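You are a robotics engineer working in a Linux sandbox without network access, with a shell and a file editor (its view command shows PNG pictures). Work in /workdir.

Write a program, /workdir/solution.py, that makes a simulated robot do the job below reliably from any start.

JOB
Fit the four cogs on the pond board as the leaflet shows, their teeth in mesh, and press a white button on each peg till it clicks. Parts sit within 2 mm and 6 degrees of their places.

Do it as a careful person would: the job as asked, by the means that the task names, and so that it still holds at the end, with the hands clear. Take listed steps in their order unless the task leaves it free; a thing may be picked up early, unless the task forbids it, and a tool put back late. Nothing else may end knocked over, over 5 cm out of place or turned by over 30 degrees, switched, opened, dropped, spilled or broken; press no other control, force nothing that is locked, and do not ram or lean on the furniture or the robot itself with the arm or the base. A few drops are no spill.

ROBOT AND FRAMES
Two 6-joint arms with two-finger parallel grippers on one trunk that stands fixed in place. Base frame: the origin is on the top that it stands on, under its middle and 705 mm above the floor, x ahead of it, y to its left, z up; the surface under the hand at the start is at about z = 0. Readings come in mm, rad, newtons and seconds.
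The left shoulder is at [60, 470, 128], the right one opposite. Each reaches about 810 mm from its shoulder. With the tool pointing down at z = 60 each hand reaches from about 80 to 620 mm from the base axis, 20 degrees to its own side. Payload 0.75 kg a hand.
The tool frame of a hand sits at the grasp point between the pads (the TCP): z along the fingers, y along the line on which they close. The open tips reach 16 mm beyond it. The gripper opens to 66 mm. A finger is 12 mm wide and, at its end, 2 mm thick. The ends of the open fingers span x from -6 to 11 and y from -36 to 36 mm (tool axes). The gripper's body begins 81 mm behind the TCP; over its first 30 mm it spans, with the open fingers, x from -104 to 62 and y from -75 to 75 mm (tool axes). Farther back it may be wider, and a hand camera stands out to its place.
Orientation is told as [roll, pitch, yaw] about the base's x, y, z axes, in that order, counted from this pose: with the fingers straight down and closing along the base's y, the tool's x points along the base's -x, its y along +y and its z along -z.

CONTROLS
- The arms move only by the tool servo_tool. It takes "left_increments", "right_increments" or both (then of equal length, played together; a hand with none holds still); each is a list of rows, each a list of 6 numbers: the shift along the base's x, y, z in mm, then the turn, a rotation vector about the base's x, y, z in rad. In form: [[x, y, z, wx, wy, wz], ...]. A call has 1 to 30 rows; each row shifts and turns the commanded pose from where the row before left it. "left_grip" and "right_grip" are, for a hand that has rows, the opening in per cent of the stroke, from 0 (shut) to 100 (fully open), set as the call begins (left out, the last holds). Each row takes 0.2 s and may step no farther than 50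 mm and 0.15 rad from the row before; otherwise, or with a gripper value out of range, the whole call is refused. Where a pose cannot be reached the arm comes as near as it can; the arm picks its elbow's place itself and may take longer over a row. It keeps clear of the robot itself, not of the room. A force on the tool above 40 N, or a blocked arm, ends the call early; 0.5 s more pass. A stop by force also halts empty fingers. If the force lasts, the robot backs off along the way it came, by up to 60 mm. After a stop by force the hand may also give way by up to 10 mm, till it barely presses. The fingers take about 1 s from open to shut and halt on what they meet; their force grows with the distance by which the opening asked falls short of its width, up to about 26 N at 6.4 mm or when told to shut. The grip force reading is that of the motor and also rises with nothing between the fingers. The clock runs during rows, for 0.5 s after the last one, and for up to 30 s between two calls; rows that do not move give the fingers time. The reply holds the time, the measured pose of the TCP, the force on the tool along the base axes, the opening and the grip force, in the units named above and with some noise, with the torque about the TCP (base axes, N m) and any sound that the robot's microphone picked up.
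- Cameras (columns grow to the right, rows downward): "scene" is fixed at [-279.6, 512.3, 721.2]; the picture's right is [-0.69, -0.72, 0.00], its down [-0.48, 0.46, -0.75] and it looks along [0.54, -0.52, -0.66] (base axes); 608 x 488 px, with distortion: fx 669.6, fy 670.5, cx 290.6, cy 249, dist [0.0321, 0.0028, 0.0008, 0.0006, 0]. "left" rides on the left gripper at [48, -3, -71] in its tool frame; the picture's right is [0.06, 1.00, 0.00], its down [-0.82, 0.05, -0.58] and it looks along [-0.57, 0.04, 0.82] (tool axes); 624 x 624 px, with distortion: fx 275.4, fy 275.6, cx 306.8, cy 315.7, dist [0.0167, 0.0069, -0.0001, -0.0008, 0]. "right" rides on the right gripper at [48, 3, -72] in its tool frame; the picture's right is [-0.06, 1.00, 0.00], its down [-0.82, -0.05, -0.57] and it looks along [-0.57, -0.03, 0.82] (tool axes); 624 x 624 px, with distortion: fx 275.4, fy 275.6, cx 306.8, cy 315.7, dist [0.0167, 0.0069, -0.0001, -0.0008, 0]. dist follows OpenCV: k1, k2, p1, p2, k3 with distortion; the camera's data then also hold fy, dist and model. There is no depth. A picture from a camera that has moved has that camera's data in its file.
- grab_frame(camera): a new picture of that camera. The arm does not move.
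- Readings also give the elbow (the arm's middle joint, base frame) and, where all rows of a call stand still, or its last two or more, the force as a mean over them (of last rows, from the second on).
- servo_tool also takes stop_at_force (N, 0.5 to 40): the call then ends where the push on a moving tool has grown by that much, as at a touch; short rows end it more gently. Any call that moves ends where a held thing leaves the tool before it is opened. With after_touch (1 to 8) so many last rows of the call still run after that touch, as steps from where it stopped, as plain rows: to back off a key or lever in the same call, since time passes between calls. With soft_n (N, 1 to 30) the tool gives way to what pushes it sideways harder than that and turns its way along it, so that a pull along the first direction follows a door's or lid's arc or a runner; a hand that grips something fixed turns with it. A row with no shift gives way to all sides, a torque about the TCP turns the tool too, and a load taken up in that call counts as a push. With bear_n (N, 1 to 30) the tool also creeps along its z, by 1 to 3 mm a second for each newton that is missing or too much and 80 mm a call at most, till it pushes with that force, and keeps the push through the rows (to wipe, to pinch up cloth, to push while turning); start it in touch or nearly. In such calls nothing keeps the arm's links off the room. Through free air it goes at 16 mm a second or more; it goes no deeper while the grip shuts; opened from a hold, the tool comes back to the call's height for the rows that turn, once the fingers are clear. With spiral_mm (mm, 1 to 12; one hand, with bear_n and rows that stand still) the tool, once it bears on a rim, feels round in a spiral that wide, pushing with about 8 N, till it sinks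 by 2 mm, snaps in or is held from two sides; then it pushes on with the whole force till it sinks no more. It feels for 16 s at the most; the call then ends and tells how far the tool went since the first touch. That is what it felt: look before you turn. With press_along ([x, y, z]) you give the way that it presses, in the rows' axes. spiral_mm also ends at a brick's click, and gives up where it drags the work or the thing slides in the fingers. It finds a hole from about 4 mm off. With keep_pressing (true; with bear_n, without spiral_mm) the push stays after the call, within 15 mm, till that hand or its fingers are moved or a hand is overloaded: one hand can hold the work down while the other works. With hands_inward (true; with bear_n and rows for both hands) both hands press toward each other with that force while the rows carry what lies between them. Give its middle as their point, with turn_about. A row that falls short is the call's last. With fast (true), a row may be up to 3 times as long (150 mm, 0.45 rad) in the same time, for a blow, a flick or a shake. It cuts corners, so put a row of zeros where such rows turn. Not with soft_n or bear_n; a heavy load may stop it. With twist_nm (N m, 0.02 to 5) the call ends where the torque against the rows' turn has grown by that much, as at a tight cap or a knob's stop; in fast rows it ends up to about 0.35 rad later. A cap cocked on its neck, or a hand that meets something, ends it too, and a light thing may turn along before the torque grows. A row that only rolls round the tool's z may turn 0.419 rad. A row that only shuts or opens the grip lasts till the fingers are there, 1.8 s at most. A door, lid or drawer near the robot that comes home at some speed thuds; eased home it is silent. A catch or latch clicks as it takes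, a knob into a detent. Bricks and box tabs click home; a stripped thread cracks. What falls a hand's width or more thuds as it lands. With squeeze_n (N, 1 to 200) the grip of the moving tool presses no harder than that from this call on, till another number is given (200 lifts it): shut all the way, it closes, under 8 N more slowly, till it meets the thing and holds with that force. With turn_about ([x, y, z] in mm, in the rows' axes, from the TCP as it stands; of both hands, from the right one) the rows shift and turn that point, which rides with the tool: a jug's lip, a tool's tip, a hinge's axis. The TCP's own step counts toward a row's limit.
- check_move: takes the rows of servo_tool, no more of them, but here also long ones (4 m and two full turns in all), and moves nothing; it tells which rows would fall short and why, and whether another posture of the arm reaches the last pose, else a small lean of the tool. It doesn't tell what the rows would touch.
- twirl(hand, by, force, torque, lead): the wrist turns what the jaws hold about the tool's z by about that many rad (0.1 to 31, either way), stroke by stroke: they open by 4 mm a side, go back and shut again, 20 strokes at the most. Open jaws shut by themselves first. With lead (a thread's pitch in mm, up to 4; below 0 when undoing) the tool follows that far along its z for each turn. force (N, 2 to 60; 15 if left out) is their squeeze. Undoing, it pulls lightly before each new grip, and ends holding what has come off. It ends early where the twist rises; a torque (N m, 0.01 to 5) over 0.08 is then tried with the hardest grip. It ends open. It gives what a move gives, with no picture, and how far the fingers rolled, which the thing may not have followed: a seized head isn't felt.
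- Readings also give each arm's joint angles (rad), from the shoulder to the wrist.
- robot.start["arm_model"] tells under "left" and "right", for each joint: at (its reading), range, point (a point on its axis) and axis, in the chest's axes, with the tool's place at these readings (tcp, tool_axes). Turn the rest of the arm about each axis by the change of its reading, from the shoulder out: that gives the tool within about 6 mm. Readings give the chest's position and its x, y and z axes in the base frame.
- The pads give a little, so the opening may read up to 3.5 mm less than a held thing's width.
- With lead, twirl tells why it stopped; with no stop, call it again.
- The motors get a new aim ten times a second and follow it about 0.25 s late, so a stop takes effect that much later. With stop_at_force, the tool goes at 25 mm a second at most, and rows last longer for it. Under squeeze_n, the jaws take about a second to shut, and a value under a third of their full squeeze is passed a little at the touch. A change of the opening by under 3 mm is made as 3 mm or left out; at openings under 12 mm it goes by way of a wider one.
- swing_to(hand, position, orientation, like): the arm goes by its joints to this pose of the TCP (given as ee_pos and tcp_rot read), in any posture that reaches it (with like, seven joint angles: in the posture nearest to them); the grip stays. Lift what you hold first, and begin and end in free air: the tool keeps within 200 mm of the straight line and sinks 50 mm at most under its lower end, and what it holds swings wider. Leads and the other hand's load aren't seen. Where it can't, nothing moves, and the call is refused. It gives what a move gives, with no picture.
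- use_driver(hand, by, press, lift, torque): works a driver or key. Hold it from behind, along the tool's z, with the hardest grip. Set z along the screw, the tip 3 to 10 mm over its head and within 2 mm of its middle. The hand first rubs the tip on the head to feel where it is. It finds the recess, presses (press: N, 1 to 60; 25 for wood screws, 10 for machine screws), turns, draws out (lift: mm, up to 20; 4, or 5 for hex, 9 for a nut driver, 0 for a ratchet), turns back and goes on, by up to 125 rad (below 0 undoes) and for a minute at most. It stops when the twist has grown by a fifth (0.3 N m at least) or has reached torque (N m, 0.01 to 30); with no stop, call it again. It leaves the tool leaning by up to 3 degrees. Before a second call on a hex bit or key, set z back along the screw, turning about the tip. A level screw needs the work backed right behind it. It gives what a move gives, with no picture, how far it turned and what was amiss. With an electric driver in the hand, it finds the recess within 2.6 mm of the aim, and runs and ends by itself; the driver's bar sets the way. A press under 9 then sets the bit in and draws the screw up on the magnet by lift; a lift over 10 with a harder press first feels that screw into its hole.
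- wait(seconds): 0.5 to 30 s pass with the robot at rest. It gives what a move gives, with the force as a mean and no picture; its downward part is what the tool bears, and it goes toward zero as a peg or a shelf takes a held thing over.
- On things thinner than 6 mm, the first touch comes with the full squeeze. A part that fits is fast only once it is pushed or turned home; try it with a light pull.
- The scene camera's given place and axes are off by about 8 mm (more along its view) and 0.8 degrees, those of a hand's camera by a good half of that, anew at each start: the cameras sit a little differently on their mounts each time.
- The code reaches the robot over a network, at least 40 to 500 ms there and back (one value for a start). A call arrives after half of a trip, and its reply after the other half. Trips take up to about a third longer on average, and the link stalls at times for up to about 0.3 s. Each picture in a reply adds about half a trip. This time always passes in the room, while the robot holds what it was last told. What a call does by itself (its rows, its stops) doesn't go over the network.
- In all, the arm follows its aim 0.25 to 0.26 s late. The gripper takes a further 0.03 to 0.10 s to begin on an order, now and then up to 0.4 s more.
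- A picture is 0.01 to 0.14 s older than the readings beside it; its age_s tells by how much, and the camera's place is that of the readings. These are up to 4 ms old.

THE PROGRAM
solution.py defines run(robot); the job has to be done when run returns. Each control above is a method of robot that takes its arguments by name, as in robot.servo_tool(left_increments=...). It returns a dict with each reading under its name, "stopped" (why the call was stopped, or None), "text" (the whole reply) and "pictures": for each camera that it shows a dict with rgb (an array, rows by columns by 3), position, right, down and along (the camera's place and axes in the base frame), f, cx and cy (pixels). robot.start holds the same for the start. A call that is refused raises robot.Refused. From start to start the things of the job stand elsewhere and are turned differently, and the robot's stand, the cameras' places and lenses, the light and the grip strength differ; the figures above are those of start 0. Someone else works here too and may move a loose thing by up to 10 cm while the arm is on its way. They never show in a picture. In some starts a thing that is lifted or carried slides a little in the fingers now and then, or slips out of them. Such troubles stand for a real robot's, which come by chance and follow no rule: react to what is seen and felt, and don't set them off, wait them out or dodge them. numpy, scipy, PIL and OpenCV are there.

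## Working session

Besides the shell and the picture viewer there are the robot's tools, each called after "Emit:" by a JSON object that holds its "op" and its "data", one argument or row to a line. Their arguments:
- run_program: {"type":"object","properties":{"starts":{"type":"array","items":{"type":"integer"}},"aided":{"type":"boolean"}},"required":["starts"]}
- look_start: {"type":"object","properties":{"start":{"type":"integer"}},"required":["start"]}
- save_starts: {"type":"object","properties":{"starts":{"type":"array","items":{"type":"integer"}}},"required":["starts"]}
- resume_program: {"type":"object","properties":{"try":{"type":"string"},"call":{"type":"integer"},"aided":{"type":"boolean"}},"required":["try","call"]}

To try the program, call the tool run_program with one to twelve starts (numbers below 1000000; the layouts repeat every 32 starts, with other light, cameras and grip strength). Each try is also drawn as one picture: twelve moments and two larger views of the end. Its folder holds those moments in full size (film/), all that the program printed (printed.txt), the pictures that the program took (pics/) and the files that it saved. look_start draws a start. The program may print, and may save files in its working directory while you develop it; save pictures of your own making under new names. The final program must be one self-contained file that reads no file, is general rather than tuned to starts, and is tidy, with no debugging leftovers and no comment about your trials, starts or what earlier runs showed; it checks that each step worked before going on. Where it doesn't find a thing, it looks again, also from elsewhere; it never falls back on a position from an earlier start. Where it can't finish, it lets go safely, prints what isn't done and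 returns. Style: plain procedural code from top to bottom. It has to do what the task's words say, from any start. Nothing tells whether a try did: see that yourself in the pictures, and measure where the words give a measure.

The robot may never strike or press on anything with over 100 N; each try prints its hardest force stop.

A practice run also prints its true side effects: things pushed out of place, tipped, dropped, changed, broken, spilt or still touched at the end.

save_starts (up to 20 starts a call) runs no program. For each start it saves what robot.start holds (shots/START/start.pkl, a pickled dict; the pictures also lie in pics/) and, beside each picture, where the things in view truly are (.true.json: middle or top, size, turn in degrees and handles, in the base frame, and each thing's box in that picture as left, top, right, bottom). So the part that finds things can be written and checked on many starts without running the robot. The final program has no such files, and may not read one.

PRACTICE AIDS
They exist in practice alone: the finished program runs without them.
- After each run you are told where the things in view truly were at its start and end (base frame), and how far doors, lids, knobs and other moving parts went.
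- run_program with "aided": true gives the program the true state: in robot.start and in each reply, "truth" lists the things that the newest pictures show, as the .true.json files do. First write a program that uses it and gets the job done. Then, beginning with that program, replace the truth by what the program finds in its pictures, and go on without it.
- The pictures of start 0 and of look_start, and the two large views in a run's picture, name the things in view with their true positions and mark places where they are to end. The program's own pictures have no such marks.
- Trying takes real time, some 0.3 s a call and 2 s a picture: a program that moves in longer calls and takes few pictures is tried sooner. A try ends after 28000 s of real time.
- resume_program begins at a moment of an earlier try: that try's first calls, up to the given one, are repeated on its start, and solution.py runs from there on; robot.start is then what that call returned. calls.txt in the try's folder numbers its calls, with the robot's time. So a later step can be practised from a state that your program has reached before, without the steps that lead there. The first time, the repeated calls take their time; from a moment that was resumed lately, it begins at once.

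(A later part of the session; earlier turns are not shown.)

```bash
cd /workdir && cat src/b_board.py
```

```text
# ---------------------------------------------------------------- pictures

def make_view(picture, camera, gains=1.0):
    rgb = (picture["rgb"] * gains).astype(np.float32)
    return SimpleNamespace(picture=picture, rgb=rgb, camera=camera, size=np.array(rgb.shape[1::-1]),
                           clear=np.ones(rgb.shape[:2], np.uint8))


def hand_view(arm, picture):
    """A hand's picture, with its camera's calibrated pose and a mask of what the fingers hide."""
    q = joints_for(arm, camera_pose(picture) @ inverse(arm.mount_told), arm.q)
    hand = tool_at(arm, q + arm.offsets)
    view = make_view(picture, hand @ arm.mount, arm.gains)
    view.q, view.tool = q, hand
    for side in (-1, 1):
        corners = project(view, hand, (FINGER_SHAPE + [0, arm.width / 2, 0]) * [1, side, 1])
        corners = np.vstack([corners, view.size * [(1 + side) / 2, 1]]).astype(np.int32)
        cv2.fillConvexPoly(view.clear, cv2.convexHull(corners), 0)
    view.clear = cv2.erode(view.clear, np.ones((5, 5)))
    return view


def look(arm):
    reply = arm.robot.grab_frame(camera=arm.name)
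    listen(arm, reply)
    view = hand_view(arm, reply["pictures"][arm.name])
    seen(arm, view)  #DEV
    return view


def project(view, m, points):
    """The pixels of points given in the frame m. What lies far outside the view lands off the picture."""
    p, picture = apply(inverse(view.camera) @ m, points), view.picture
    depth = np.maximum(p[..., 2], 1.0)
    x, y = np.clip(p[..., 0] / depth, -2, 2), np.clip(p[..., 1] / depth, -2, 2)
    k1, k2, p1, p2, k3 = picture.get("dist", np.zeros(5))
    r = x * x + y * y
    gain = 1 + r * (k1 + r * (k2 + r * k3))
    return np.stack([picture["cx"] + picture["f"] * (x * gain + 2 * p1 * x * y + p2 * (r + 2 * x * x)),
                     picture["cy"] + picture.get("fy", picture["f"])
                     * (y * gain + 2 * p2 * x * y + p1 * (r + 2 * y * y))], -1)


def sample(image, pixels):
    pixels = pixels.astype(np.float32)
    return cv2.remap(image, pixels[..., 0], pixels[..., 1], cv2.INTER_LINEAR)


def in_picture(view, pixels, margin=5):
    inside = ((pixels > margin) & (pixels < view.size - 1 - margin)).all(-1)
    column, row = np.clip(pixels, 0, view.size - 1).astype(int).T
    return inside & (view.clear[row, column] > 0)


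def tint(colour):
    """How red and how blue a colour is, each as the log of its ratio to green."""
    r, g, b = np.log(np.moveaxis(colour, -1, 0) + 3)
    return r - g, b - g


def balance(colours, true_tint):
    """The gains that give these colours their true tint."""
    red, blue = np.array(true_tint) - np.median(tint(colours), axis=1)
    return np.exp([red, 0, blue])


def first_gains(picture):
    """A first white balance, from the wood that covers most of the top."""
    colours, x, y = plan_view(make_view(picture, camera_pose(picture)), 10.0, 4.0)
    return balance(colours[(colours.max(-1) > 45) & (x < 420)], WOOD_TINT)


def normals(view, m, points, tangents):
    """Pixels and normals of an edge. The normals point to the left of the tangents, as the picture is seen."""
    pixels = project(view, m, points)
    along = project(view, m, points + 0.1 * tangents) - pixels
    return pixels, np.c_[along[:, 1], -along[:, 0]] / (np.linalg.norm(along, axis=1)[:, None] + 1e-12)


def scan(view, pixels, across, reach):
    """The colours along each normal, at steps of half a pixel."""
    steps = np.arange(-reach - 5, reach + 5.1, 0.5)
    line = pixels[:, None] + steps[:, None] * across[:, None]
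    side = 0.7 * across[:, None, ::-1] * [1, -1]
    return (sample(view.rgb, line - side) + sample(view.rgb, line + side)) / 2


def strongest(response, colours, reach):
    """The offset and height of each scan's peak, and the colours just before and after it."""
    rows, middle = np.arange(len(response)), response.shape[1] // 2
    k = 10 + response[:, 10:-10].argmax(1)
    a, b, c = response[rows, k - 1], response[rows, k], response[rows, k + 1]
    offset = (k - middle + np.clip(0.5 * (a - c) / np.minimum(a - 2 * b + c, -1e-9), -1, 1)) / 2
    return offset, np.where((b >= a) & (b >= c), b, 0), colours[rows, k - 6], colours[rows, k + 6]


def rise(signal):
    return gaussian_filter1d(signal, 2, axis=1, order=1)


def fit(view, m, edges, reaches, prior=None, spread=(50, 50, 50, 0.5, 0.5, 0.5), least=15):
    """Fits a pose to the edges that edges(view, m, reach) finds. Gives it, and how many edge points agree."""
    prior, weight, agreeing = m if prior is None else prior, 0.5 / np.array(spread), 0
    for reach in reaches:
        points, found, across = edges(view, m, reach)
        if len(points) < least:
            return m, 0
        for _ in range(2):
            def misses(six):
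                return ((project(view, m @ twist(six), points) - found) * across).sum(1)
            miss = misses(np.zeros(6))
            slope = np.stack([(misses(1e-4 * e) - miss) / 1e-4 for e in np.eye(6)], 1)
            trust = 1 / (1 + (miss / (reach / 4)) ** 2)
            drift = between(np.eye(4), inverse(prior) @ m)
            m = m @ twist(-np.linalg.solve(slope.T @ (slope * trust[:, None]) + np.diag(weight ** 2),
                                           slope.T @ (trust * miss) + weight ** 2 * drift))
        agreeing = int((np.abs(miss) < 0.7).sum())
    return m, agreeing


# ---------------------------------------------------------------- the board

def board_print():
    """Points and tangents of the pond's rim (kind 0), its waves (1) and its fish (2 orange, 3 pink)."""
    lines = []
    for corner, way in (((1, -1), (0, 1)), ((1, 1), (-1, 0)), ((-1, 1), (0, -1)), ((-1, -1), (1, 0))):
        share = np.linspace(0.03, 1.97, 70)[:, None]
        lines.append((POND * (corner + share * way), np.tile(way, (70, 1)), 0))
    x = np.linspace(-97, 97, 130)
    for k in range(5):
        angle = 0.1884 * x + 0.986 - 1.005 * k
        lines.append((np.c_[x, 25.843 * k - 51.873 + 2.417 * np.sin(angle)],
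                      np.c_[np.ones(130), 0.455 * np.cos(angle)], 1))
    angle = np.radians(np.linspace(35, 325, 24))
    for fish, kind in zip(FISH, (2, 2, 3)):
        lines.append((fish + np.c_[7.93 * np.cos(angle), 4.78 * np.sin(angle)],
                      np.c_[-7.93 * np.sin(angle), 4.78 * np.cos(angle)], kind))
    points, tangents = (np.pad(np.vstack([line[k] for line in lines]), ((0, 0), (0, 1))) for k in (0, 1))
    return points, -tangents, np.concatenate([[kind] * len(p) for p, _, kind in lines])


BOARD_PRINT = board_print()


def is_pond(colour):
    red, blue = tint(colour)
    return (red < -0.06) & (red > -0.5) & (blue > -0.1) & (blue < 0.28) & (colour[..., 1] > 30)


def board_edges(view, m, reach):
    points, tangents, kind = BOARD_PRINT
    pixels, across = normals(view, m, points, tangents)
    colours = scan(view, pixels, across, reach)
    step = rise(colours)
    line = 20 * gaussian_filter1d(colours[..., 0], 3, axis=1, order=2)
    response = np.choose(kind[:, None], [-step[..., 2], line, step[..., 2], step[..., 1]])
    response /= gaussian_filter1d(colours[..., 1], 4, axis=1) + 5
    offset, height, inner, outer = strongest(response, colours, reach)
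    good = np.choose(kind, [is_pond(inner) & (outer[:, 0] > 1.05 * outer[:, 2]), is_pond(inner) & is_pond(outer),
                            is_pond(outer) & (inner[:, 0] > 1.5 * inner[:, 2]),
                            is_pond(outer) & (inner[:, 0] > 1.15 * inner[:, 1])])
    good &= (height > 0.02) & in_picture(view, pixels, reach + 4)
    return points[good], (pixels + offset[:, None] * across)[good], across[good]


def plan_view(view, height, cell):
    """The picture laid onto a level plane: its colours, and the x and y of each cell."""
    x, y = np.meshgrid(np.arange(20, 560, cell), np.arange(-420, 640, cell))
    pixels = project(view, np.eye(4), np.stack([x, y, np.full(x.shape, height)], -1))
    return sample(cv2.GaussianBlur(view.rgb, (0, 0), 1), pixels), x, y


def find_board(view):
    """Searches the whole picture for the board. Gives its pose and how many edge points agree."""
    colours, x, y = plan_view(view, BOARD_TOP, 4.0)
    votes = np.where(is_pond(colours), 1, np.where(colours.max(-1) > 45, -1, 0)).astype(np.float32)
    u, v = np.meshgrid(np.arange(-144, 145, 4.0), np.arange(-144, 145, 4.0))
    tries = []
    for yaw in np.radians(np.arange(0, 180, 4)):
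        outside = (np.abs(np.stack([u, v], -1) @ spin(yaw)[:2, :2]) - POND).max(-1)
        stencil = np.where(outside < 0, 1, np.where(outside < 20, -1, 0)).astype(np.float32)
        score = cv2.filter2D(votes, -1, stencil, borderType=cv2.BORDER_CONSTANT)
        tries.append((score.max(), yaw, x.flat[score.argmax()], y.flat[score.argmax()]))
    _, yaw, *place = max(tries)
    fits = [fit(view, pose(spin(yaw + flip), [*place, BOARD_TOP]), board_edges, (14, 10, 7, 5, 3, 2, 2))
            for flip in (0, np.pi)]
    return max(fits, key=lambda result: result[1])


def track_board(arm, view):
    """Brings the arm's idea of the board up to date, and tells whether the picture showed it."""
    spread = (10, 10, 0.3, 0.001, 0.001, 0.1)
    m, agreeing = fit(view, arm.board, board_edges, (10, 6, 4, 2, 2), spread=spread)
    if agreeing < 350 or length(between(arm.board, m)[:2]) > 4:
        other, count = find_board(view)
        if count > 1.15 * agreeing + 30 and other[2, 2] > 0.998 and abs(wrap(heading(other) - heading(m))) < 1.5:
            level = pose(spin(heading(other)), [*other[:2, 3], BOARD_TOP])
            m, agreeing = fit(view, level, board_edges, (6, 4, 2, 2), spread=spread)
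    note('board', agreeing, between(arm.board, m) * [1, 1, 1, 57, 57, 57])  #DEV
    if agreeing >= 90:
        arm.board = m
    return agreeing >= 90


# ---------------------------------------------------------------- the fingers and the calibration

def finger_edges(view, m, reach):
    """The outline of the open fingers' ends. With a long reach, each finger is sought as a whole."""
    corners = np.array([[13.77, 10.35, -5], [10.1, 0, 15.55], [-0.4, 0, 15.58], [-6.35, 1.56, -2]])
    share = np.linspace(0.15, 0.85, 12)[:, None]
    results = []
    for side in (-1, 1):
        ends = (corners + [0, STROKE / 2, 0]) * [1, side, 1]
        points = np.vstack([a + share * (b - a) for a, b in zip(ends, ends[1:])])
        pixels, across = normals(view, m, points, -side * np.repeat(np.diff(ends, axis=0), 12, 0))
        if reach > 5:
            shifts = np.mgrid[-35:36, -35:36].reshape(2, -1).T[:, None]
            light = cv2.GaussianBlur(np.log(view.rgb.mean(2) + 15), (0, 0), 1.2)
            contrast = sample(light, pixels + shifts + 2.5 * across) - sample(light, pixels + shifts - 2.5 * across)
            pixels = pixels + shifts[np.clip(contrast, -0.3, 0.3).sum(1).argmax()]
        colours = scan(view, pixels, across, min(reach, 3))
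        offset, height, _, _ = strongest(rise(colours.mean(2)), colours, reach)
        results.append([part[height > 1.5] for part in (points, pixels + offset[:, None] * across, across)])
    return [np.vstack(parts) for parts in zip(*results)]


def calibrate(arm, views, boards):
    """Finds the camera's mount from the fingers, and the joints' offsets from several views of the board."""
    blend = make_view(views[0].picture, arm.mount_told)
    blend.rgb = np.mean([view.rgb for view in views], 0)
    fingers, agreeing = fit(blend, np.eye(4), finger_edges, (30, 30, 3, 2, 2), spread=(8, 8, 8, 0.01, 0.01, 0.01))
    points, found, across = finger_edges(blend, fingers, 2)
    keep = np.abs(((project(blend, fingers, points) - found) * across).sum(1)) < 0.7
    seen = [inverse(view.camera) @ board for view, board in zip(views, boards)]

    def unpack(x):
        return x[:6], arm.mount_told @ twist(x[6:12]), pose(spin(x[14]), [x[12], x[13], BOARD_TOP])

    def residuals(x):
        offsets, blend.camera, board = unpack(x)
        gaps = [between(board, tool_at(arm, view.q + offsets) @ blend.camera @ m) for view, m in zip(views, seen)]
        tips = ((project(blend, np.eye(4), points) - found) * across).sum(1)[keep]
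        return np.r_[(np.array(gaps) / [0.5, 0.5, 0.5, 0.002, 0.002, 0.002]).ravel(), tips / 4,
                     offsets / 0.03, x[6:9] / 5, x[9:12] / 0.008]

    x = least_squares(residuals, np.r_[np.zeros(12), boards[0][:2, 3], heading(boards[0])])
    worst = np.abs(residuals(x)[:6 * len(views)]).max()
    note('calib', arm.name, 'fingers', agreeing, 'worst', worst, 'offs', np.degrees(x[:6]), 'dX', x[6:9], np.degrees(x[9:12]), 'board', x[12:14], np.degrees(x[14]), 'fing', between(np.eye(4), inverse(arm.mount_told) @ inverse(fingers) @ arm.mount_told)[:3])  #DEV
    if agreeing < 35 or worst > 5:
        return False
    arm.offsets, arm.mount, arm.board = unpack(x)
    return True
```

```bash
cd /workdir && cat src/c_parts.py
```

```text
# ---------------------------------------------------------------- the cogs and the buttons

def ring(radius, height, count=40):
    angle = np.arange(count) * 2 * np.pi / count
    return np.c_[radius * np.cos(angle), radius * np.sin(angle), np.full(count, height)]


def part_shape(kind):
    """The corners of the convex bodies that make up a part. Its frame lies in the middle of its foot."""
    if kind == "white":
        profile = (9.15, 0), (9.15, 12.3), (8.5, 13.6), (7.4, 14.9), (4.9, 16.8), (1.5, 18)
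        return [np.vstack([ring(radius, height) for radius, height in profile])]
    pitch = 2.0 * TEETH[kind]
    tooth = np.array([[pitch + out, side * half * share, z]
                      for out, half in ((-5.3, 2.85), (-0.25, 2.76), (3.5, 0.78))
                      for side in (-1, 1) for z, share in ((0, 0.32), (1.83, 1), (7.2, 1), (9, 0.32))])
    disc = np.vstack([ring(pitch - 4.35, 0, 72), ring(pitch - 4.35, 9, 72)])
    hub = np.vstack([ring(10.8, 8), ring(10.8, 23), ring(9.8, 24)])
    return [disc, hub] + [tooth @ spin(2 * np.pi * k / TEETH[kind]).T for k in range(TEETH[kind])]


SHAPES = {kind: part_shape(kind) for kind in [*TEETH, "white"]}


def has_colour(kind, colour):
    red, blue = tint(colour)
    if kind == "red":
        return (red > 0.6) & (red - blue > 0.6) & (blue > -0.75)
    if kind == "yellow":
        return (blue < -0.75) & (red > -0.1) & (red < 0.5)
    if kind == "blue":
        return (blue - red > 0.6) & (blue > 0.15)
    if kind == "green":
        return (red < -0.4) & (blue < -0.25)
    return (blue - red > -0.55) & (blue - red < 0.3) & (np.abs(red + blue) < 0.4) & (colour[..., 1] > 15)


def colour_mask(view, kind):
    """The pixels of a part's colour. White is what is clearly less warm than the wood around it."""
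    colours = cv2.GaussianBlur(view.rgb, (0, 0), 1.2)
    mask = has_colour(kind, colours)
    if kind == "white":
        red, blue = tint(colours)
        cool = np.clip(128 + 100 * (blue - red), 0, 255).astype(np.uint8)
        around = np.minimum(cv2.medianBlur(cool, 151), 100)
        mask &= (cool > around + 14) & (red > -0.09)
    return cv2.morphologyEx(mask.astype(np.uint8) & view.clear, cv2.MORPH_OPEN, np.ones((3, 3)))


def silhouette(view, m, kind):
    """The part's mask in the picture, and the corners of each of its bodies' outlines."""
    mask, outlines = np.zeros_like(view.clear), []
    for body in SHAPES[kind]:
        pixels = project(view, m, body)
        hull = cv2.convexHull(pixels.astype(np.float32), returnPoints=False).ravel()
        cv2.fillConvexPoly(mask, np.round(16 * pixels[hull]).astype(np.int32), 1, shift=4)
        outlines.append(np.c_[body, pixels][np.r_[hull, hull[0]]])
    return mask, outlines


def part_outline(view, m, kind):
    """Points on the part's outline where the fingers do not hide it, with their pixels and outward normals."""
    mask, outlines = silhouette(view, m, kind)
    rows = []
    for corners in outlines:
        sides = np.diff(corners, axis=0)
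        ends = np.r_[0, np.cumsum(np.linalg.norm(sides[:, 3:], axis=1) + 1e-9)]
        way = np.arange(0, ends[-1], 1.5 if kind == "white" else 2.5)
        k = np.searchsorted(ends, way, side="right") - 1
        sides = sides[k] / np.diff(ends)[k, None]
        rows.append(np.c_[corners[k] + (way - ends[k])[:, None] * sides, sides[:, 4], -sides[:, 3]])
    rows = np.vstack(rows)
    for gap in (1.6, 4):
        rows = rows[in_picture(view, rows[:, 3:5] + gap * rows[:, 5:]) & in_picture(view, rows[:, 3:5])]
        column, row = np.round(rows[:, 3:5] + gap * rows[:, 5:]).astype(int).T
        rows = rows[mask[row, column] == 0]
    return rows[:, :3], rows[:, 3:5], rows[:, 5:]


def part_edges(kind):
    def edges(view, m, reach):
        points, pixels, across = part_outline(view, m, kind)
        if len(points) == 0:
            return points, pixels, across
        colours = scan(view, pixels, across, reach)
        own = has_colour(kind, gaussian_filter1d(colours, 1.5, axis=1))
        step = rise(45 * (colours / 100) ** 2.2 if kind == "white" else colours)
        border = np.roll(own, 5, 1) & (kind == "white" or ~np.roll(own, -5, 1))
        response = np.linalg.norm(step - 0.7 * step.mean(2, keepdims=True), axis=2)
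        offset, height, _, _ = strongest(response * border, colours, reach)
        good = height > (0.4 if kind == "white" else 0.6)
        return points[good], (pixels + offset[:, None] * across)[good], across[good]
    return edges


def fit_part(view, kind, m, reaches, spread):
    """Fits a part near m. Gives its pose and the share of its outline that the picture bears out."""
    m, agreeing = fit(view, m, part_edges(kind), reaches, spread=spread, least=10)
    return m, agreeing / max(len(part_outline(view, m, kind)[0]), 30)


def ground_point(view, pixel, height):
    """The point at this height that the pixel shows, or None."""
    picture = view.picture
    ray = view.camera[:3, :3] @ [*((pixel - [picture["cx"], picture["cy"]]) / picture["f"]), 1]
    return view.camera[:3, 3] + ray * (height - view.camera[2, 3]) / ray[2] if ray[2] < -0.2 else None


def overlap(view, kind, m, blob):
    mask = silhouette(view, m, kind)[0] & view.clear
    return cv2.countNonZero(mask & blob) / cv2.countNonZero(mask | blob)


def centre_on(view, kind, m, blob, any_height=False):
    """Slides a part along the top, and if asked along the line of sight, till its outline covers the blob."""
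    aim = cv2.moments(blob)
    for _ in range(3):
        has = cv2.moments(silhouette(view, m, kind)[0] & view.clear)
        if not has["m00"]:
            break
        slope = project(view, pose(place=m[:3, 3]), np.eye(3)[:2]) - project(view, m, np.zeros(3))
        shift = [aim[key] / aim["m00"] - has[key] / has["m00"] for key in ("m10", "m01")]
        farther = (np.sqrt(has["m00"] / aim["m00"]) - 1) * (apply(m, [0, 0, 9]) - view.camera[:3, 3])
        m = pose(m[:3, :3], m[:3, 3] + np.r_[np.linalg.solve(slope.T, shift), 0] + any_height * farther)
    return m


def turn_to_crank(view, m):
    """Turns the red cog's frame by whole teeth, so that its x axis points at the crank."""
    turns = [m @ pose(spin(2 * np.pi * k / TEETH["red"])) for k in range(TEETH["red"])]
    crank = np.vstack([ring(2.5, z, 8) + [CRANK, 0, 0] for z in (12, 16, 20, 24)])
    pixels = np.array([project(view, turned, crank) for turned in turns])
    pale = ~has_colour("red", sample(view.rgb, pixels)) & in_picture(view, pixels.reshape(-1, 2)).reshape(-1, 32)
    return turns[pale.sum(1).argmax()]


def fit_to_blob(view, kind, m, blob, any_way=False):
    """Fits a part to the edges around a blob. Gives a score from 0 to 1, and the pose."""
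    if kind == "white":
        spread = (8, 8, 8, 0.2, 0.2, 0.001) if any_way else (20, 20, 0.7, 0.001, 0.001, 0.001)
        m, share = fit_part(view, kind, m, (5, 4, 3, 2, 2), spread)
        return share * overlap(view, kind, m, blob), m
    spread = (20, 20, 20, 0.3, 0.3, 1) if any_way else (20, 20, 20, 0.03, 0.03, 1)
    turns = [m @ pose(spin(2 * np.pi * step / 4 / TEETH[kind])) for step in range(4)]
    m = max((fit_part(view, kind, turned, (6, 4, 3), spread) for turned in turns), key=lambda result: result[1])[0]
    m, share = fit_part(view, kind, m, (4, 3, 2, 2), spread)
    return share, m


def hole_evidence(view, kind, m):
    """Above zero if the part's hole shows where this pose puts it, below zero if it should and does not."""
    sight = apply(inverse(m), view.camera[:3, 3])
    facing = sight[2] / length(sight)
    if kind == "white" and facing > 0:
        return 0.0
    hole, rim = (sample(view.rgb, project(view, m, ring(radius, 24 * (facing > 0), 16))[None])[0]
                 for radius in (1.2, 7))
    steps = np.maximum(rim - hole.mean(0), 0) if kind == "white" else rim - hole.mean(0)
    contrast = np.sort(np.linalg.norm(steps, axis=1))[1] / (length(rim.mean(0)) + 5)
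    return (min(6 * contrast, 1) - 0.4) * min(2 * abs(facing), 1)


def standing_part(view, kind, place, blob):
    """The fit, if any, of a part that stands upright on a tray or on the top."""
    m = centre_on(view, kind, pose(place=[*place[:2], 6]), blob)
    return [fit_to_blob(view, kind, m, blob)] if overlap(view, kind, m, blob) > 0.4 else []


def above_top(view, kind, m):
    """The pose, slid toward the camera as far as it reaches below the top."""
    sight = view.camera[:3, 3] - m[:3, 3]
    return pose(m[:3, :3], m[:3, 3] - sight / sight[2] * min(apply(m, np.vstack(SHAPES[kind]))[:, 2].min(), 0))


def fallen_part(view, kind, place, blob):
    """The best fit, if any, among all the ways in which a part may come to rest after a fall."""
    if not 0.3 < blob.sum() / max(silhouette(view, pose(place=place), kind)[0].sum(), 1) < 3:
        return []
    tilts = (90, 125, 162) if kind == "white" else (20, 45, 133)
    leans = [np.eye(3), DOWN] + [leaned(place, k * np.pi / 6, np.radians(t))[:3, :3] for t in tilts for k in range(12)]
    guesses = [centre_on(view, kind, pose(lean, place - 9 * lean[:, 2]), blob, True) for lean in leans]
    guesses[2:] = sorted(guesses[2:], key=lambda m: -overlap(view, kind, m, blob))
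    fits = [fit_to_blob(view, kind, m, blob, True) for m in guesses[:13] if overlap(view, kind, m, blob) > 0.55]
    fits = [f for f in fits + standing_part(view, kind, place, blob) if -15 < apply(f[1], [0, 0, 9])[2] < 70]
    fits.sort(key=lambda f: f[0] + 0.3 * hole_evidence(view, kind, f[1]) + 0.05 * (f[1][2, 2] > 0.99))
    return [(score, above_top(view, kind, m)) for score, m in fits[-1:]]


def find_parts(view, kind, fallen):
    """All parts of this kind in the picture, as (score, pose)."""
    _, labels, stats, centres = cv2.connectedComponentsWithStats(colour_mask(view, kind))
    results = []
    for k in np.flatnonzero(stats[1:, cv2.CC_STAT_AREA] > 60) + 1:
        place = ground_point(view, centres[k], 14.0)
        if place is not None and 60 < place[0] < 500 and abs(place[1]) < 640:
            results += (fallen_part if fallen else standing_part)(view, kind, place, (labels == k).astype(np.uint8))
    return [(score, turn_to_crank(view, m) if kind == "red" else m) for score, m in results]
```

```bash
cd /workdir && sed -n 1,370p src/d_main.py
```

```text
# ---------------------------------------------------------------- getting about

TRAVEL = 108.0  # the height at which a held part clears the pegs
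LEANS = np.radians(np.arange(-40, 41, 5))


class Trouble(Exception):
    """A step did not work; the part is then sought anew."""


def bearing(arm, place):
    x, y = place[:2] - arm.points[1, :2]
    return np.arctan2(y, x)


def distance(arm, place):
    return length(place[:2] - arm.points[1, :2])


def at_height(m, height):
    return raised(m, height - m[2, 3])


def reachable(arm, m):
    return (length(m[:3, 3] - WRIST * m[:3, 2] - arm.points[1]) < REACH and distance(arm, m[:3, 3]) > 140
            and abs(wrap(heading(m) - bearing(arm, m[:3, 3]))) < 2.6)


def clears_things(arm, m):
    """Whether the gripper's body stays above the loose parts and, over the board, above the pegs."""
    corners = apply(m, GRIPPER_BODY)
    over_board = (np.abs(apply(inverse(arm.board), corners)[:, :2]) < POND + 20).all(1)
    return (corners[:, 2] > np.where(over_board, 66, 36)).all()


def within_reach(arm, m):
    """The pose, drawn toward the shoulder as far as needed."""
    inward = spin(bearing(arm, m[:3, 3])) @ [-5, 0, 0]
    while length(m[:3, 3] - WRIST * m[:3, 2] - arm.points[1]) > REACH:
        m = pose(m[:3, :3], m[:3, 3] + inward)
    return m


def travel(arm, goal, pace=30.0, grip=None):
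    """Goes up, across at a safe height and down again. The wrist turns the way that keeps off its stops."""
    start, path = tool(arm), []
    if length(between(start, goal)[:2]) > 12 or length(between(start, goal)[3:]) > 0.3:
        path = [within_reach(arm, at_height(m, max(m[2, 3], TRAVEL))) for m in (start, goal)]
        turns = [wrap(heading(m) - bearing(arm, m[:3, 3])) for m in path]
        if abs(turns[1] - turns[0]) > 1.8:
            middle = (path[0][:3, 3] + path[1][:3, 3]) / 2
            path.insert(1, within_reach(arm, hand_pose(middle, bearing(arm, middle) + np.mean(turns))))
    for m in path + [goal]:
        way = between(tool(arm), m)
        if (m is goal or length(way[:3]) > 8 or length(way[3:]) > 0.1) and move(arm, m, pace, grip)["stopped"]:
            raise Trouble("the move was stopped")


def park(arm):
    travel(arm, hand_pose([260, 0.8 * arm.points[1, 1], 190]))


def take_turn(job, arm):
    """Clears the other arm out of the way."""
    job.arm = arm
    for other in job.arms:
        if other is not arm and abs(tool(other)[1, 3]) < 330:
            park(other)


# ---------------------------------------------------------------- surveying

def survey(arm, board):
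    """Looks at the board from several sides, and calibrates the arm by it."""
    views, boards = [], []
    stands = [(500, 170, 0, 0), (530, 130, -0.8, 0.1), (520, 120, 0.8, -0.1), (470, 115, 0, -0.2),
              (540, 115, 0.3, 0.15), (450, 200, -0.4, 0), (480, 150, 0.5, -0.3), (420, 230, 0, -0.1)]
    for radius, height, yaw, pitch in 2 * stands:
        toward = bearing(arm, board[:3, 3])
        place = arm.points[1] + spin(toward) @ [min(radius, distance(arm, board[:3, 3])), 0, 0]
        travel(arm, within_reach(arm, hand_pose([*place[:2], height], yaw + toward / 2, pitch)), grip=STROKE)
        view = look(arm)
        m, agreeing = find_board(view)
        note('survey', agreeing, m[:3, 3], np.degrees(heading(m)))  #DEV
        if agreeing > 350 and m[2, 2] > 0.98:
            board = m
            views.append(view)
            boards.append(m)
            pixels = project(view, m, 0.9 * BOARD_PRINT[0] + [0, 5, 0])
            colours = sample(view.rgb, pixels[in_picture(view, pixels)][None])[0]
            arm.gains = arm.gains * balance(colours[is_pond(colours)], POND_TINT)
        if len(views) >= 5:
            if calibrate(arm, views, boards):
                return [hand_view(arm, view.picture) for view in views]
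            del views[0], boards[0]
    raise Trouble("the board was not seen well enough")


def on_peg(arm, peg, height, angle=0.0):
    """The pose of a part on a peg, with its foot this high above the board."""
    return arm.board @ pose(spin(angle), [*PEGS[peg], height])


def follow_board(job, arm, view):
    """Follows the board in the picture, and tells whether it showed. A large shift is passed on to the other arm."""
    before = arm.board
    in_sight = track_board(arm, view)
    if length(between(before, arm.board)[:2]) > 12:
        for other in job.arms:
            if other is not arm:
                other.board = at_height(arm.board, BOARD_TOP)
    return in_sight


def loose_parts(job, arm, view, kind, least):
    """The parts of this kind in the picture, but for buttons on pegs. After a trouble they may lie any way."""
    wary = job.wary and kind == job.kind
    if wary:
        follow_board(job, arm, view)
    results = find_parts(view, kind, wary)
    note('parts', kind, [(round(float(s), 2), m[:3, 3].round(1).tolist(), int(np.degrees(np.arccos(min(m[2, 2], 1))))) for s, m in sorted(results, key=lambda r: -r[0]) if s > 0.2])  #DEV
    pegs = [project(view, on_peg(arm, peg, 0), np.array([[0, 0, z] for z in range(0, 45, 4)])) for peg in PEGS]
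    if kind == "white":
        results = [(score, m) for score, m in results
                   if np.linalg.norm(np.vstack(pegs) - project(view, m, [0, 0, 9]), axis=1).min()
                   > 2500 / length(m[:3, 3] - view.camera[:3, 3])]
    return [(score, m) for score, m in results if score > least]


def remember(job, kind, results):
    """Keeps the best sighting of each part."""
    for score, m in results:
        known = [s for s in job.sightings if s.kind == kind and length(s.place - m[:3, 3]) < 30]
        if all(s.score < score for s in known):
            forget(job, kind, m[:3, 3])
            job.sightings.append(SimpleNamespace(kind=kind, score=score, place=m[:3, 3]))


def forget(job, kind, place):
    job.sightings = [s for s in job.sightings if s.kind != kind or length(s.place - place) >= 30]


def note_sightings(job, arm, view):
    for kind in SHAPES:
        if kind not in job.done:
            remember(job, kind, loose_parts(job, arm, view, kind, 0.35 if kind == "white" else 0.45))


def best_sighting(job, kind):
    """Where a part of this kind was seen. While none shows clearly, the hands look from one stand after another."""
    stands = [(arm, x, y, yaw) for x, y, yaw in ((270, 300, 0), (290, 120, -0.4), (270, 460, 0), (380, 240, 0),
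                                                 (210, 170, -1.4), (230, 300, 1.0)) for arm in job.arms]
    for arm, x, y, yaw in stands:
        if any(s.kind == kind and s.score > 0.6 for s in job.sightings):
            break
        side = np.sign(arm.points[1, 1])
        take_turn(job, arm)
        travel(arm, within_reach(arm, hand_pose([x, side * y, 180], side * yaw)), grip=STROKE)
        note_sightings(job, arm, look(arm))
    sightings = [s for s in job.sightings if s.kind == kind]
    if not sightings:
        raise Trouble("it was not found")
    return max(sightings, key=lambda s: s.score).place


# ---------------------------------------------------------------- picking up

def meshing_angle(angles, kind):
    """How a cog has to be turned on the board for its teeth to fall between those of the cog before it."""
    if kind in ("red", "white"):
        return 0.0
    before = list(PEGS)[list(PEGS).index(kind) - 1]
    x, y = PEGS[kind] - PEGS[before]
    toward = np.arctan2(y, x)
    return toward + np.pi + (TEETH[before] * (toward - angles[before]) - np.pi) / TEETH[kind]


def period_of(kind):
    """The turn after which a part looks the same."""
    return 2 * np.pi / (1 if kind == "red" else TEETH.get(kind, 3600))


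def grasp_at(part, kind, yaw, pitch):
    """The tool's pose for taking a part by its hub or side, with the fingers' ends just clear of what is below."""
    height = (8.0 if kind == "white" else 16.5) + 4 * abs(np.sin(pitch))
    return part @ hand_pose([0, 0, height], yaw - heading(part), pitch) @ pose(place=[-3, 0, -11])


def finger_room(width):
    """Points that fill the room which the fingers' lower parts need to close on something this wide."""
    return np.array([[x, side * y, FINGER_END - up] for up in range(0, 43, 6) for side in (-1, 1)
                     for x in np.linspace(-0.4 - up / 3, 10.1 + up / 5, 5)
                     for y in np.linspace(width / 2 + 2.5, width / 2 + 9 + up / 2, 5)])


def toy_columns(job):
    """What stands on the board, as upright columns: x, y, radius and top."""
    columns = [[*PEGS[peg], 4, PEG_TOP] for peg in PEGS] + [[*PEGS[peg], 9.2, BUTTON_TOP] for peg in job.buttoned]
    for kind in job.done:
        columns += [[*PEGS[kind], 2 * TEETH[kind] + 3.5, 10], [*PEGS[kind], 10.8, 25]]
    if "red" in job.done:
        columns.append([*PEGS["red"] + CRANK * spin(job.angles["red"])[:2, 0], 4.5, 29])
    return np.array(columns)


def crowding(arm, grasp, room, columns):
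    """What speaks against a grasp: fingers that would meet the toy, or a yaw at which they have met something."""
    points = apply(inverse(arm.board) @ grasp, room)
    aside = np.linalg.norm(points[:, None, :2] - columns[:, :2], axis=2)
    in_columns = np.minimum(columns[:, 2] - aside, columns[:, 3] - points[:, 2:]).max()
    in_board = np.c_[POND + 3 - np.abs(points[:, :2]), -points[:, 2]].min(1).max()
    return (2 * max(in_columns + 1, in_board + 1, 0)
            + sum(4 * np.exp(-2 * wrap(heading(grasp) - yaw, np.pi) ** 2) for yaw in arm.blocked))


def plan_grasp(job, arm, kind, part, target, best_yaw):
    """A grasp's yaw and pitch, and its yaw at the target, that the arm reaches with no more lean than needed."""
    toward, room, columns = bearing(arm, target[:3, 3]), finger_room(GRIP_WIDTHS[kind]), toy_columns(job)
    options = []
    for pitch in np.radians([0, -6, -12, -18, -24, -30, -36]):
        for yaw in np.radians(np.arange(-150, 151, 10)):
            if kind == "red" and abs(np.sin(yaw - heading(part))) > 0.8:  # a finger would meet the crank
                continue
            grasp = grasp_at(part, kind, yaw, pitch)
            for aim in (toward / 2, toward):
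                last = aim + wrap(yaw + heading(target) - heading(part) - aim, period_of(kind))
                ends = grasp, grasp_at(target, kind, last, pitch)
                if all(reachable(arm, at_height(m, TRAVEL)) for m in ends) and clears_things(arm, grasp):
                    cost = -12 * pitch + (last - toward / 2) ** 2 + 0.5 * (yaw - best_yaw) ** 2
                    options.append((cost + crowding(arm, grasp, room, columns), yaw, pitch, last))
    if not options:
        raise Trouble("it is out of reach")
    return min(options)[1:]


def choose(job, place, pegs):
    """The arm and the peg that suit a part at this place."""
    def cost(choice):
        arm, peg = choice
        to_peg = distance(arm, on_peg(arm, peg, 0)[:3, 3])
        return max(distance(arm, place), to_peg) + 0.1 * to_peg
    return min(((arm, peg) for arm in job.arms for peg in pegs), key=cost)


def nearest_part(job, arm, kind, place):
    results = loose_parts(job, arm, look(arm), kind, 0.45)
    remember(job, kind, results)
    forget(job, kind, place)
    if not results:
        raise Trouble("the part is not where it was seen")
    part = min((m for _, m in results), key=lambda m: length(m[:2, 3] - place[:2]))
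    forget(job, kind, part[:3, 3])
    return part


def grip(arm, grasp, way_in, width, spare=16):
    """Feels its way down to the grasp with this much opening to spare, and shuts the fingers to this width."""
    away = between(tool(arm), grasp)[:3] @ way_in
    settle(arm, moved(grasp, np.r_[(8 - away) * way_in, 0, 0, 0]), 1.5, 3, grip=width + spare)
    move(arm, grasp, 3, stop_at_force=18)
    note('descent', between(grasp, tool(arm))[:3], arm.reply[arm.name + '_ft_force'])  #DEV
    arm.blocked.append(heading(grasp))
    if between(tool(arm), grasp)[:3] @ way_in > 3.5 or settle(arm, grasp, 1.3, 1.0, pace=8)["stopped"]:
        move(arm, moved(tool(arm), np.r_[(8 - away) * way_in, 0, 0, 0]), 8)
        raise Trouble("the fingers met something")
    before = tool(arm)
    set_grip(arm, 0, 4)
    note('width', arm.width, between(grasp, before)[:3])  #DEV
    if abs(arm.width - width) > 2.5:
        set_grip(arm, width + spare)
        move(arm, moved(tool(arm), np.r_[(8 - away) * way_in, 0, 0, 0]), 8)
        raise Trouble("the fingers did not close on it")
    arm.blocked = []
    return before


def rescue_grasps(arm, kind, part):
    """Ways to take a part that lies awkwardly, each with a cost: a button by its middle, a cog by its upper edge."""
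    tilt, toward = tilt_of(part), np.arctan2(part[1, 2], part[0, 2])
    if kind == "white":
        return [(0.3 * np.sin(tilt) * abs(np.sin(2 * way)) + 0.04 * abs(depth - 4 * (len(arm.blocked) < 2)),
                 leaned(apply(part, [0, 0, 8]), toward + way, lean), hand_pose([4, 0, FINGER_END - depth]))
                for way in np.arange(16) * np.pi / 8 for lean in LEANS for depth in (4, 0, -3)]
    edge = apply(part, [0, 0, 4.5]) - max(2 * TEETH[kind] - 11, 13) * leaned([0, 0, 0], toward, tilt)[:3, 0]
    lean = max(tilt - np.pi / 2, LEANS[0])
    return [(0, leaned(edge, toward + way, side * lean), hand_pose([0, 4, FINGER_END], np.pi / 2))
            for way, side in ((0, 1), (np.pi, -1))]


def plan_rescue(job, arm, kind, part):
    """The tool's poses for taking a part that lies awkwardly, and for letting it go on a clear spot near upright."""
    corners, room, columns = np.vstack(SHAPES[kind]), finger_room(18 if kind == "white" else 9), toy_columns(job)
    spot = np.r_[part[:2, 3], apply(part, corners)[:, 2].min()] if arm.clear_spot is None else arm.clear_spot
    options = []
    for cost, frame, hand in rescue_grasps(arm, kind, part):
        grasp = frame @ hand
        if reachable(arm, grasp) and clears_things(arm, grasp):
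            cost += crowding(arm, grasp, room, columns) + 0.1 * tilt_of(frame) ** 2 + 0.02 * abs(heading(grasp))
            for lean in LEANS:
                end = leaned(spot, bearing(arm, spot) - heading(hand), lean) @ hand
                after = end @ inverse(grasp) @ part
                end = raised(end, spot[2] + 2.5 - apply(after, corners)[:, 2].min())
                if reachable(arm, end) and clears_things(arm, end):
                    upright = max(tilt_of(after), 0.4 if kind == "white" else 0.9)
                    options.append((cost + upright + 0.1 * lean ** 2, grasp, end))
    if not options:
        raise Trouble("it lies awkwardly, out of reach")
    note('rescue cost', min(o[0] for o in options))  #DEV
    return min(options, key=lambda option: option[0])[1:]


def rescue(job, arm, kind, part):
    """Carries a part that lies awkwardly to a clear spot and lets it topple onto its foot. Gives its new place."""
    grasp, end = plan_rescue(job, arm, kind, part)
    note('STAND UP', np.degrees(tilt_of(part)), 'to', np.degrees(tilt_of(end @ inverse(grasp) @ part)), np.degrees(heading(grasp)), grasp[:3, 2], end[:3, 2], end[:3, 3])  #DEV
    width, spare = (18, 10) if kind == "white" else (8, 16)
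    travel(arm, grasp @ pose(place=[0, 0, -55]), grip=width + spare)
    arm.taken_at = grip(arm, grasp, grasp[:3, 2], width, spare)
    move(arm, raised(grasp, 25), 8)
    for m in (grasp, end):
        travel(arm, within_reach(arm, at_height(m, TRAVEL + 3 * TEETH.get(kind, 0))))
    travel(arm, raised(end, 15))
    move(arm, end, 5, touching=True)
    set_grip(arm, 40 if kind == "white" else STROKE)
    arm.taken_at = None
    move(arm, raised(end @ pose(place=[0, 0, -25]), 15), 12)
    return (end @ inverse(grasp) @ part)[:3, 3]


def above(arm, grasp):
    """The pose for a last look before a grasp. Near the board the open fingers stay above the pegs."""
    near_board = (np.abs(apply(inverse(arm.board), grasp[:3, 3])[:2]) < POND + 15).all()
    return at_height(grasp, max(grasp[2, 3] + 30, 90 * near_board))


def find_upright(job, arm, kind, place, yaw):
    """The pose of the part near this place, as seen from above. One that lies awkwardly is moved first."""
    for _ in range(5):
        for height in (TRAVEL, 82) if job.wary else (TRAVEL,):
            stand = hand_pose([*place[:2], height], bearing(arm, place) / 2 + yaw) @ pose(place=[-10, 0, 0])
            travel(arm, within_reach(arm, stand), grip=STROKE)
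            part = nearest_part(job, arm, kind, place)
            place = part[:3, 3]
        hemmed_in = len(arm.blocked) % 3 == 2 and (kind == "white" or tilt_of(part) > 0.4)
        if tilt_of(part) < 0.82 and not hemmed_in:
            return part
        place = rescue(job, arm, kind, part)
    raise Trouble("it cannot be stood up")


def pick(job, arm, kind, peg, place):
    """Takes the part that was seen at this place. Gives its pose in the tool's frame and the yaw for the peg."""
    best_yaw = (0, 0, 1.1, -1.1)[job.troubles % 4]
    part = find_upright(job, arm, kind, place, best_yaw)
    for _ in range(4):
        if tilt_of(part) > 0.82:
            raise Trouble("it lies tipped over")
        target = on_peg(arm, peg, 0, meshing_angle(job.angles, kind))
        yaw, pitch, last = plan_grasp(job, arm, kind, levelled(part, kind), target, best_yaw)
        note('plan', np.degrees([yaw, pitch, last]))  #DEV
        travel(arm, above(arm, grasp_at(levelled(part, kind), kind, yaw, pitch)), grip=STROKE)
        before, part = part, nearest_part(job, arm, kind, part[:3, 3])
        if length(between(before, part)[:2]) < 8 and length(part[:3, 2] - before[:3, 2]) < 0.35:
            break
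    else:
        raise Trouble("it does not stay put")
    part = levelled(part, kind)
    arm.taken_at = grip(arm, grasp_at(part, kind, yaw, pitch), -part[:3, 2], GRIP_WIDTHS[kind])
```

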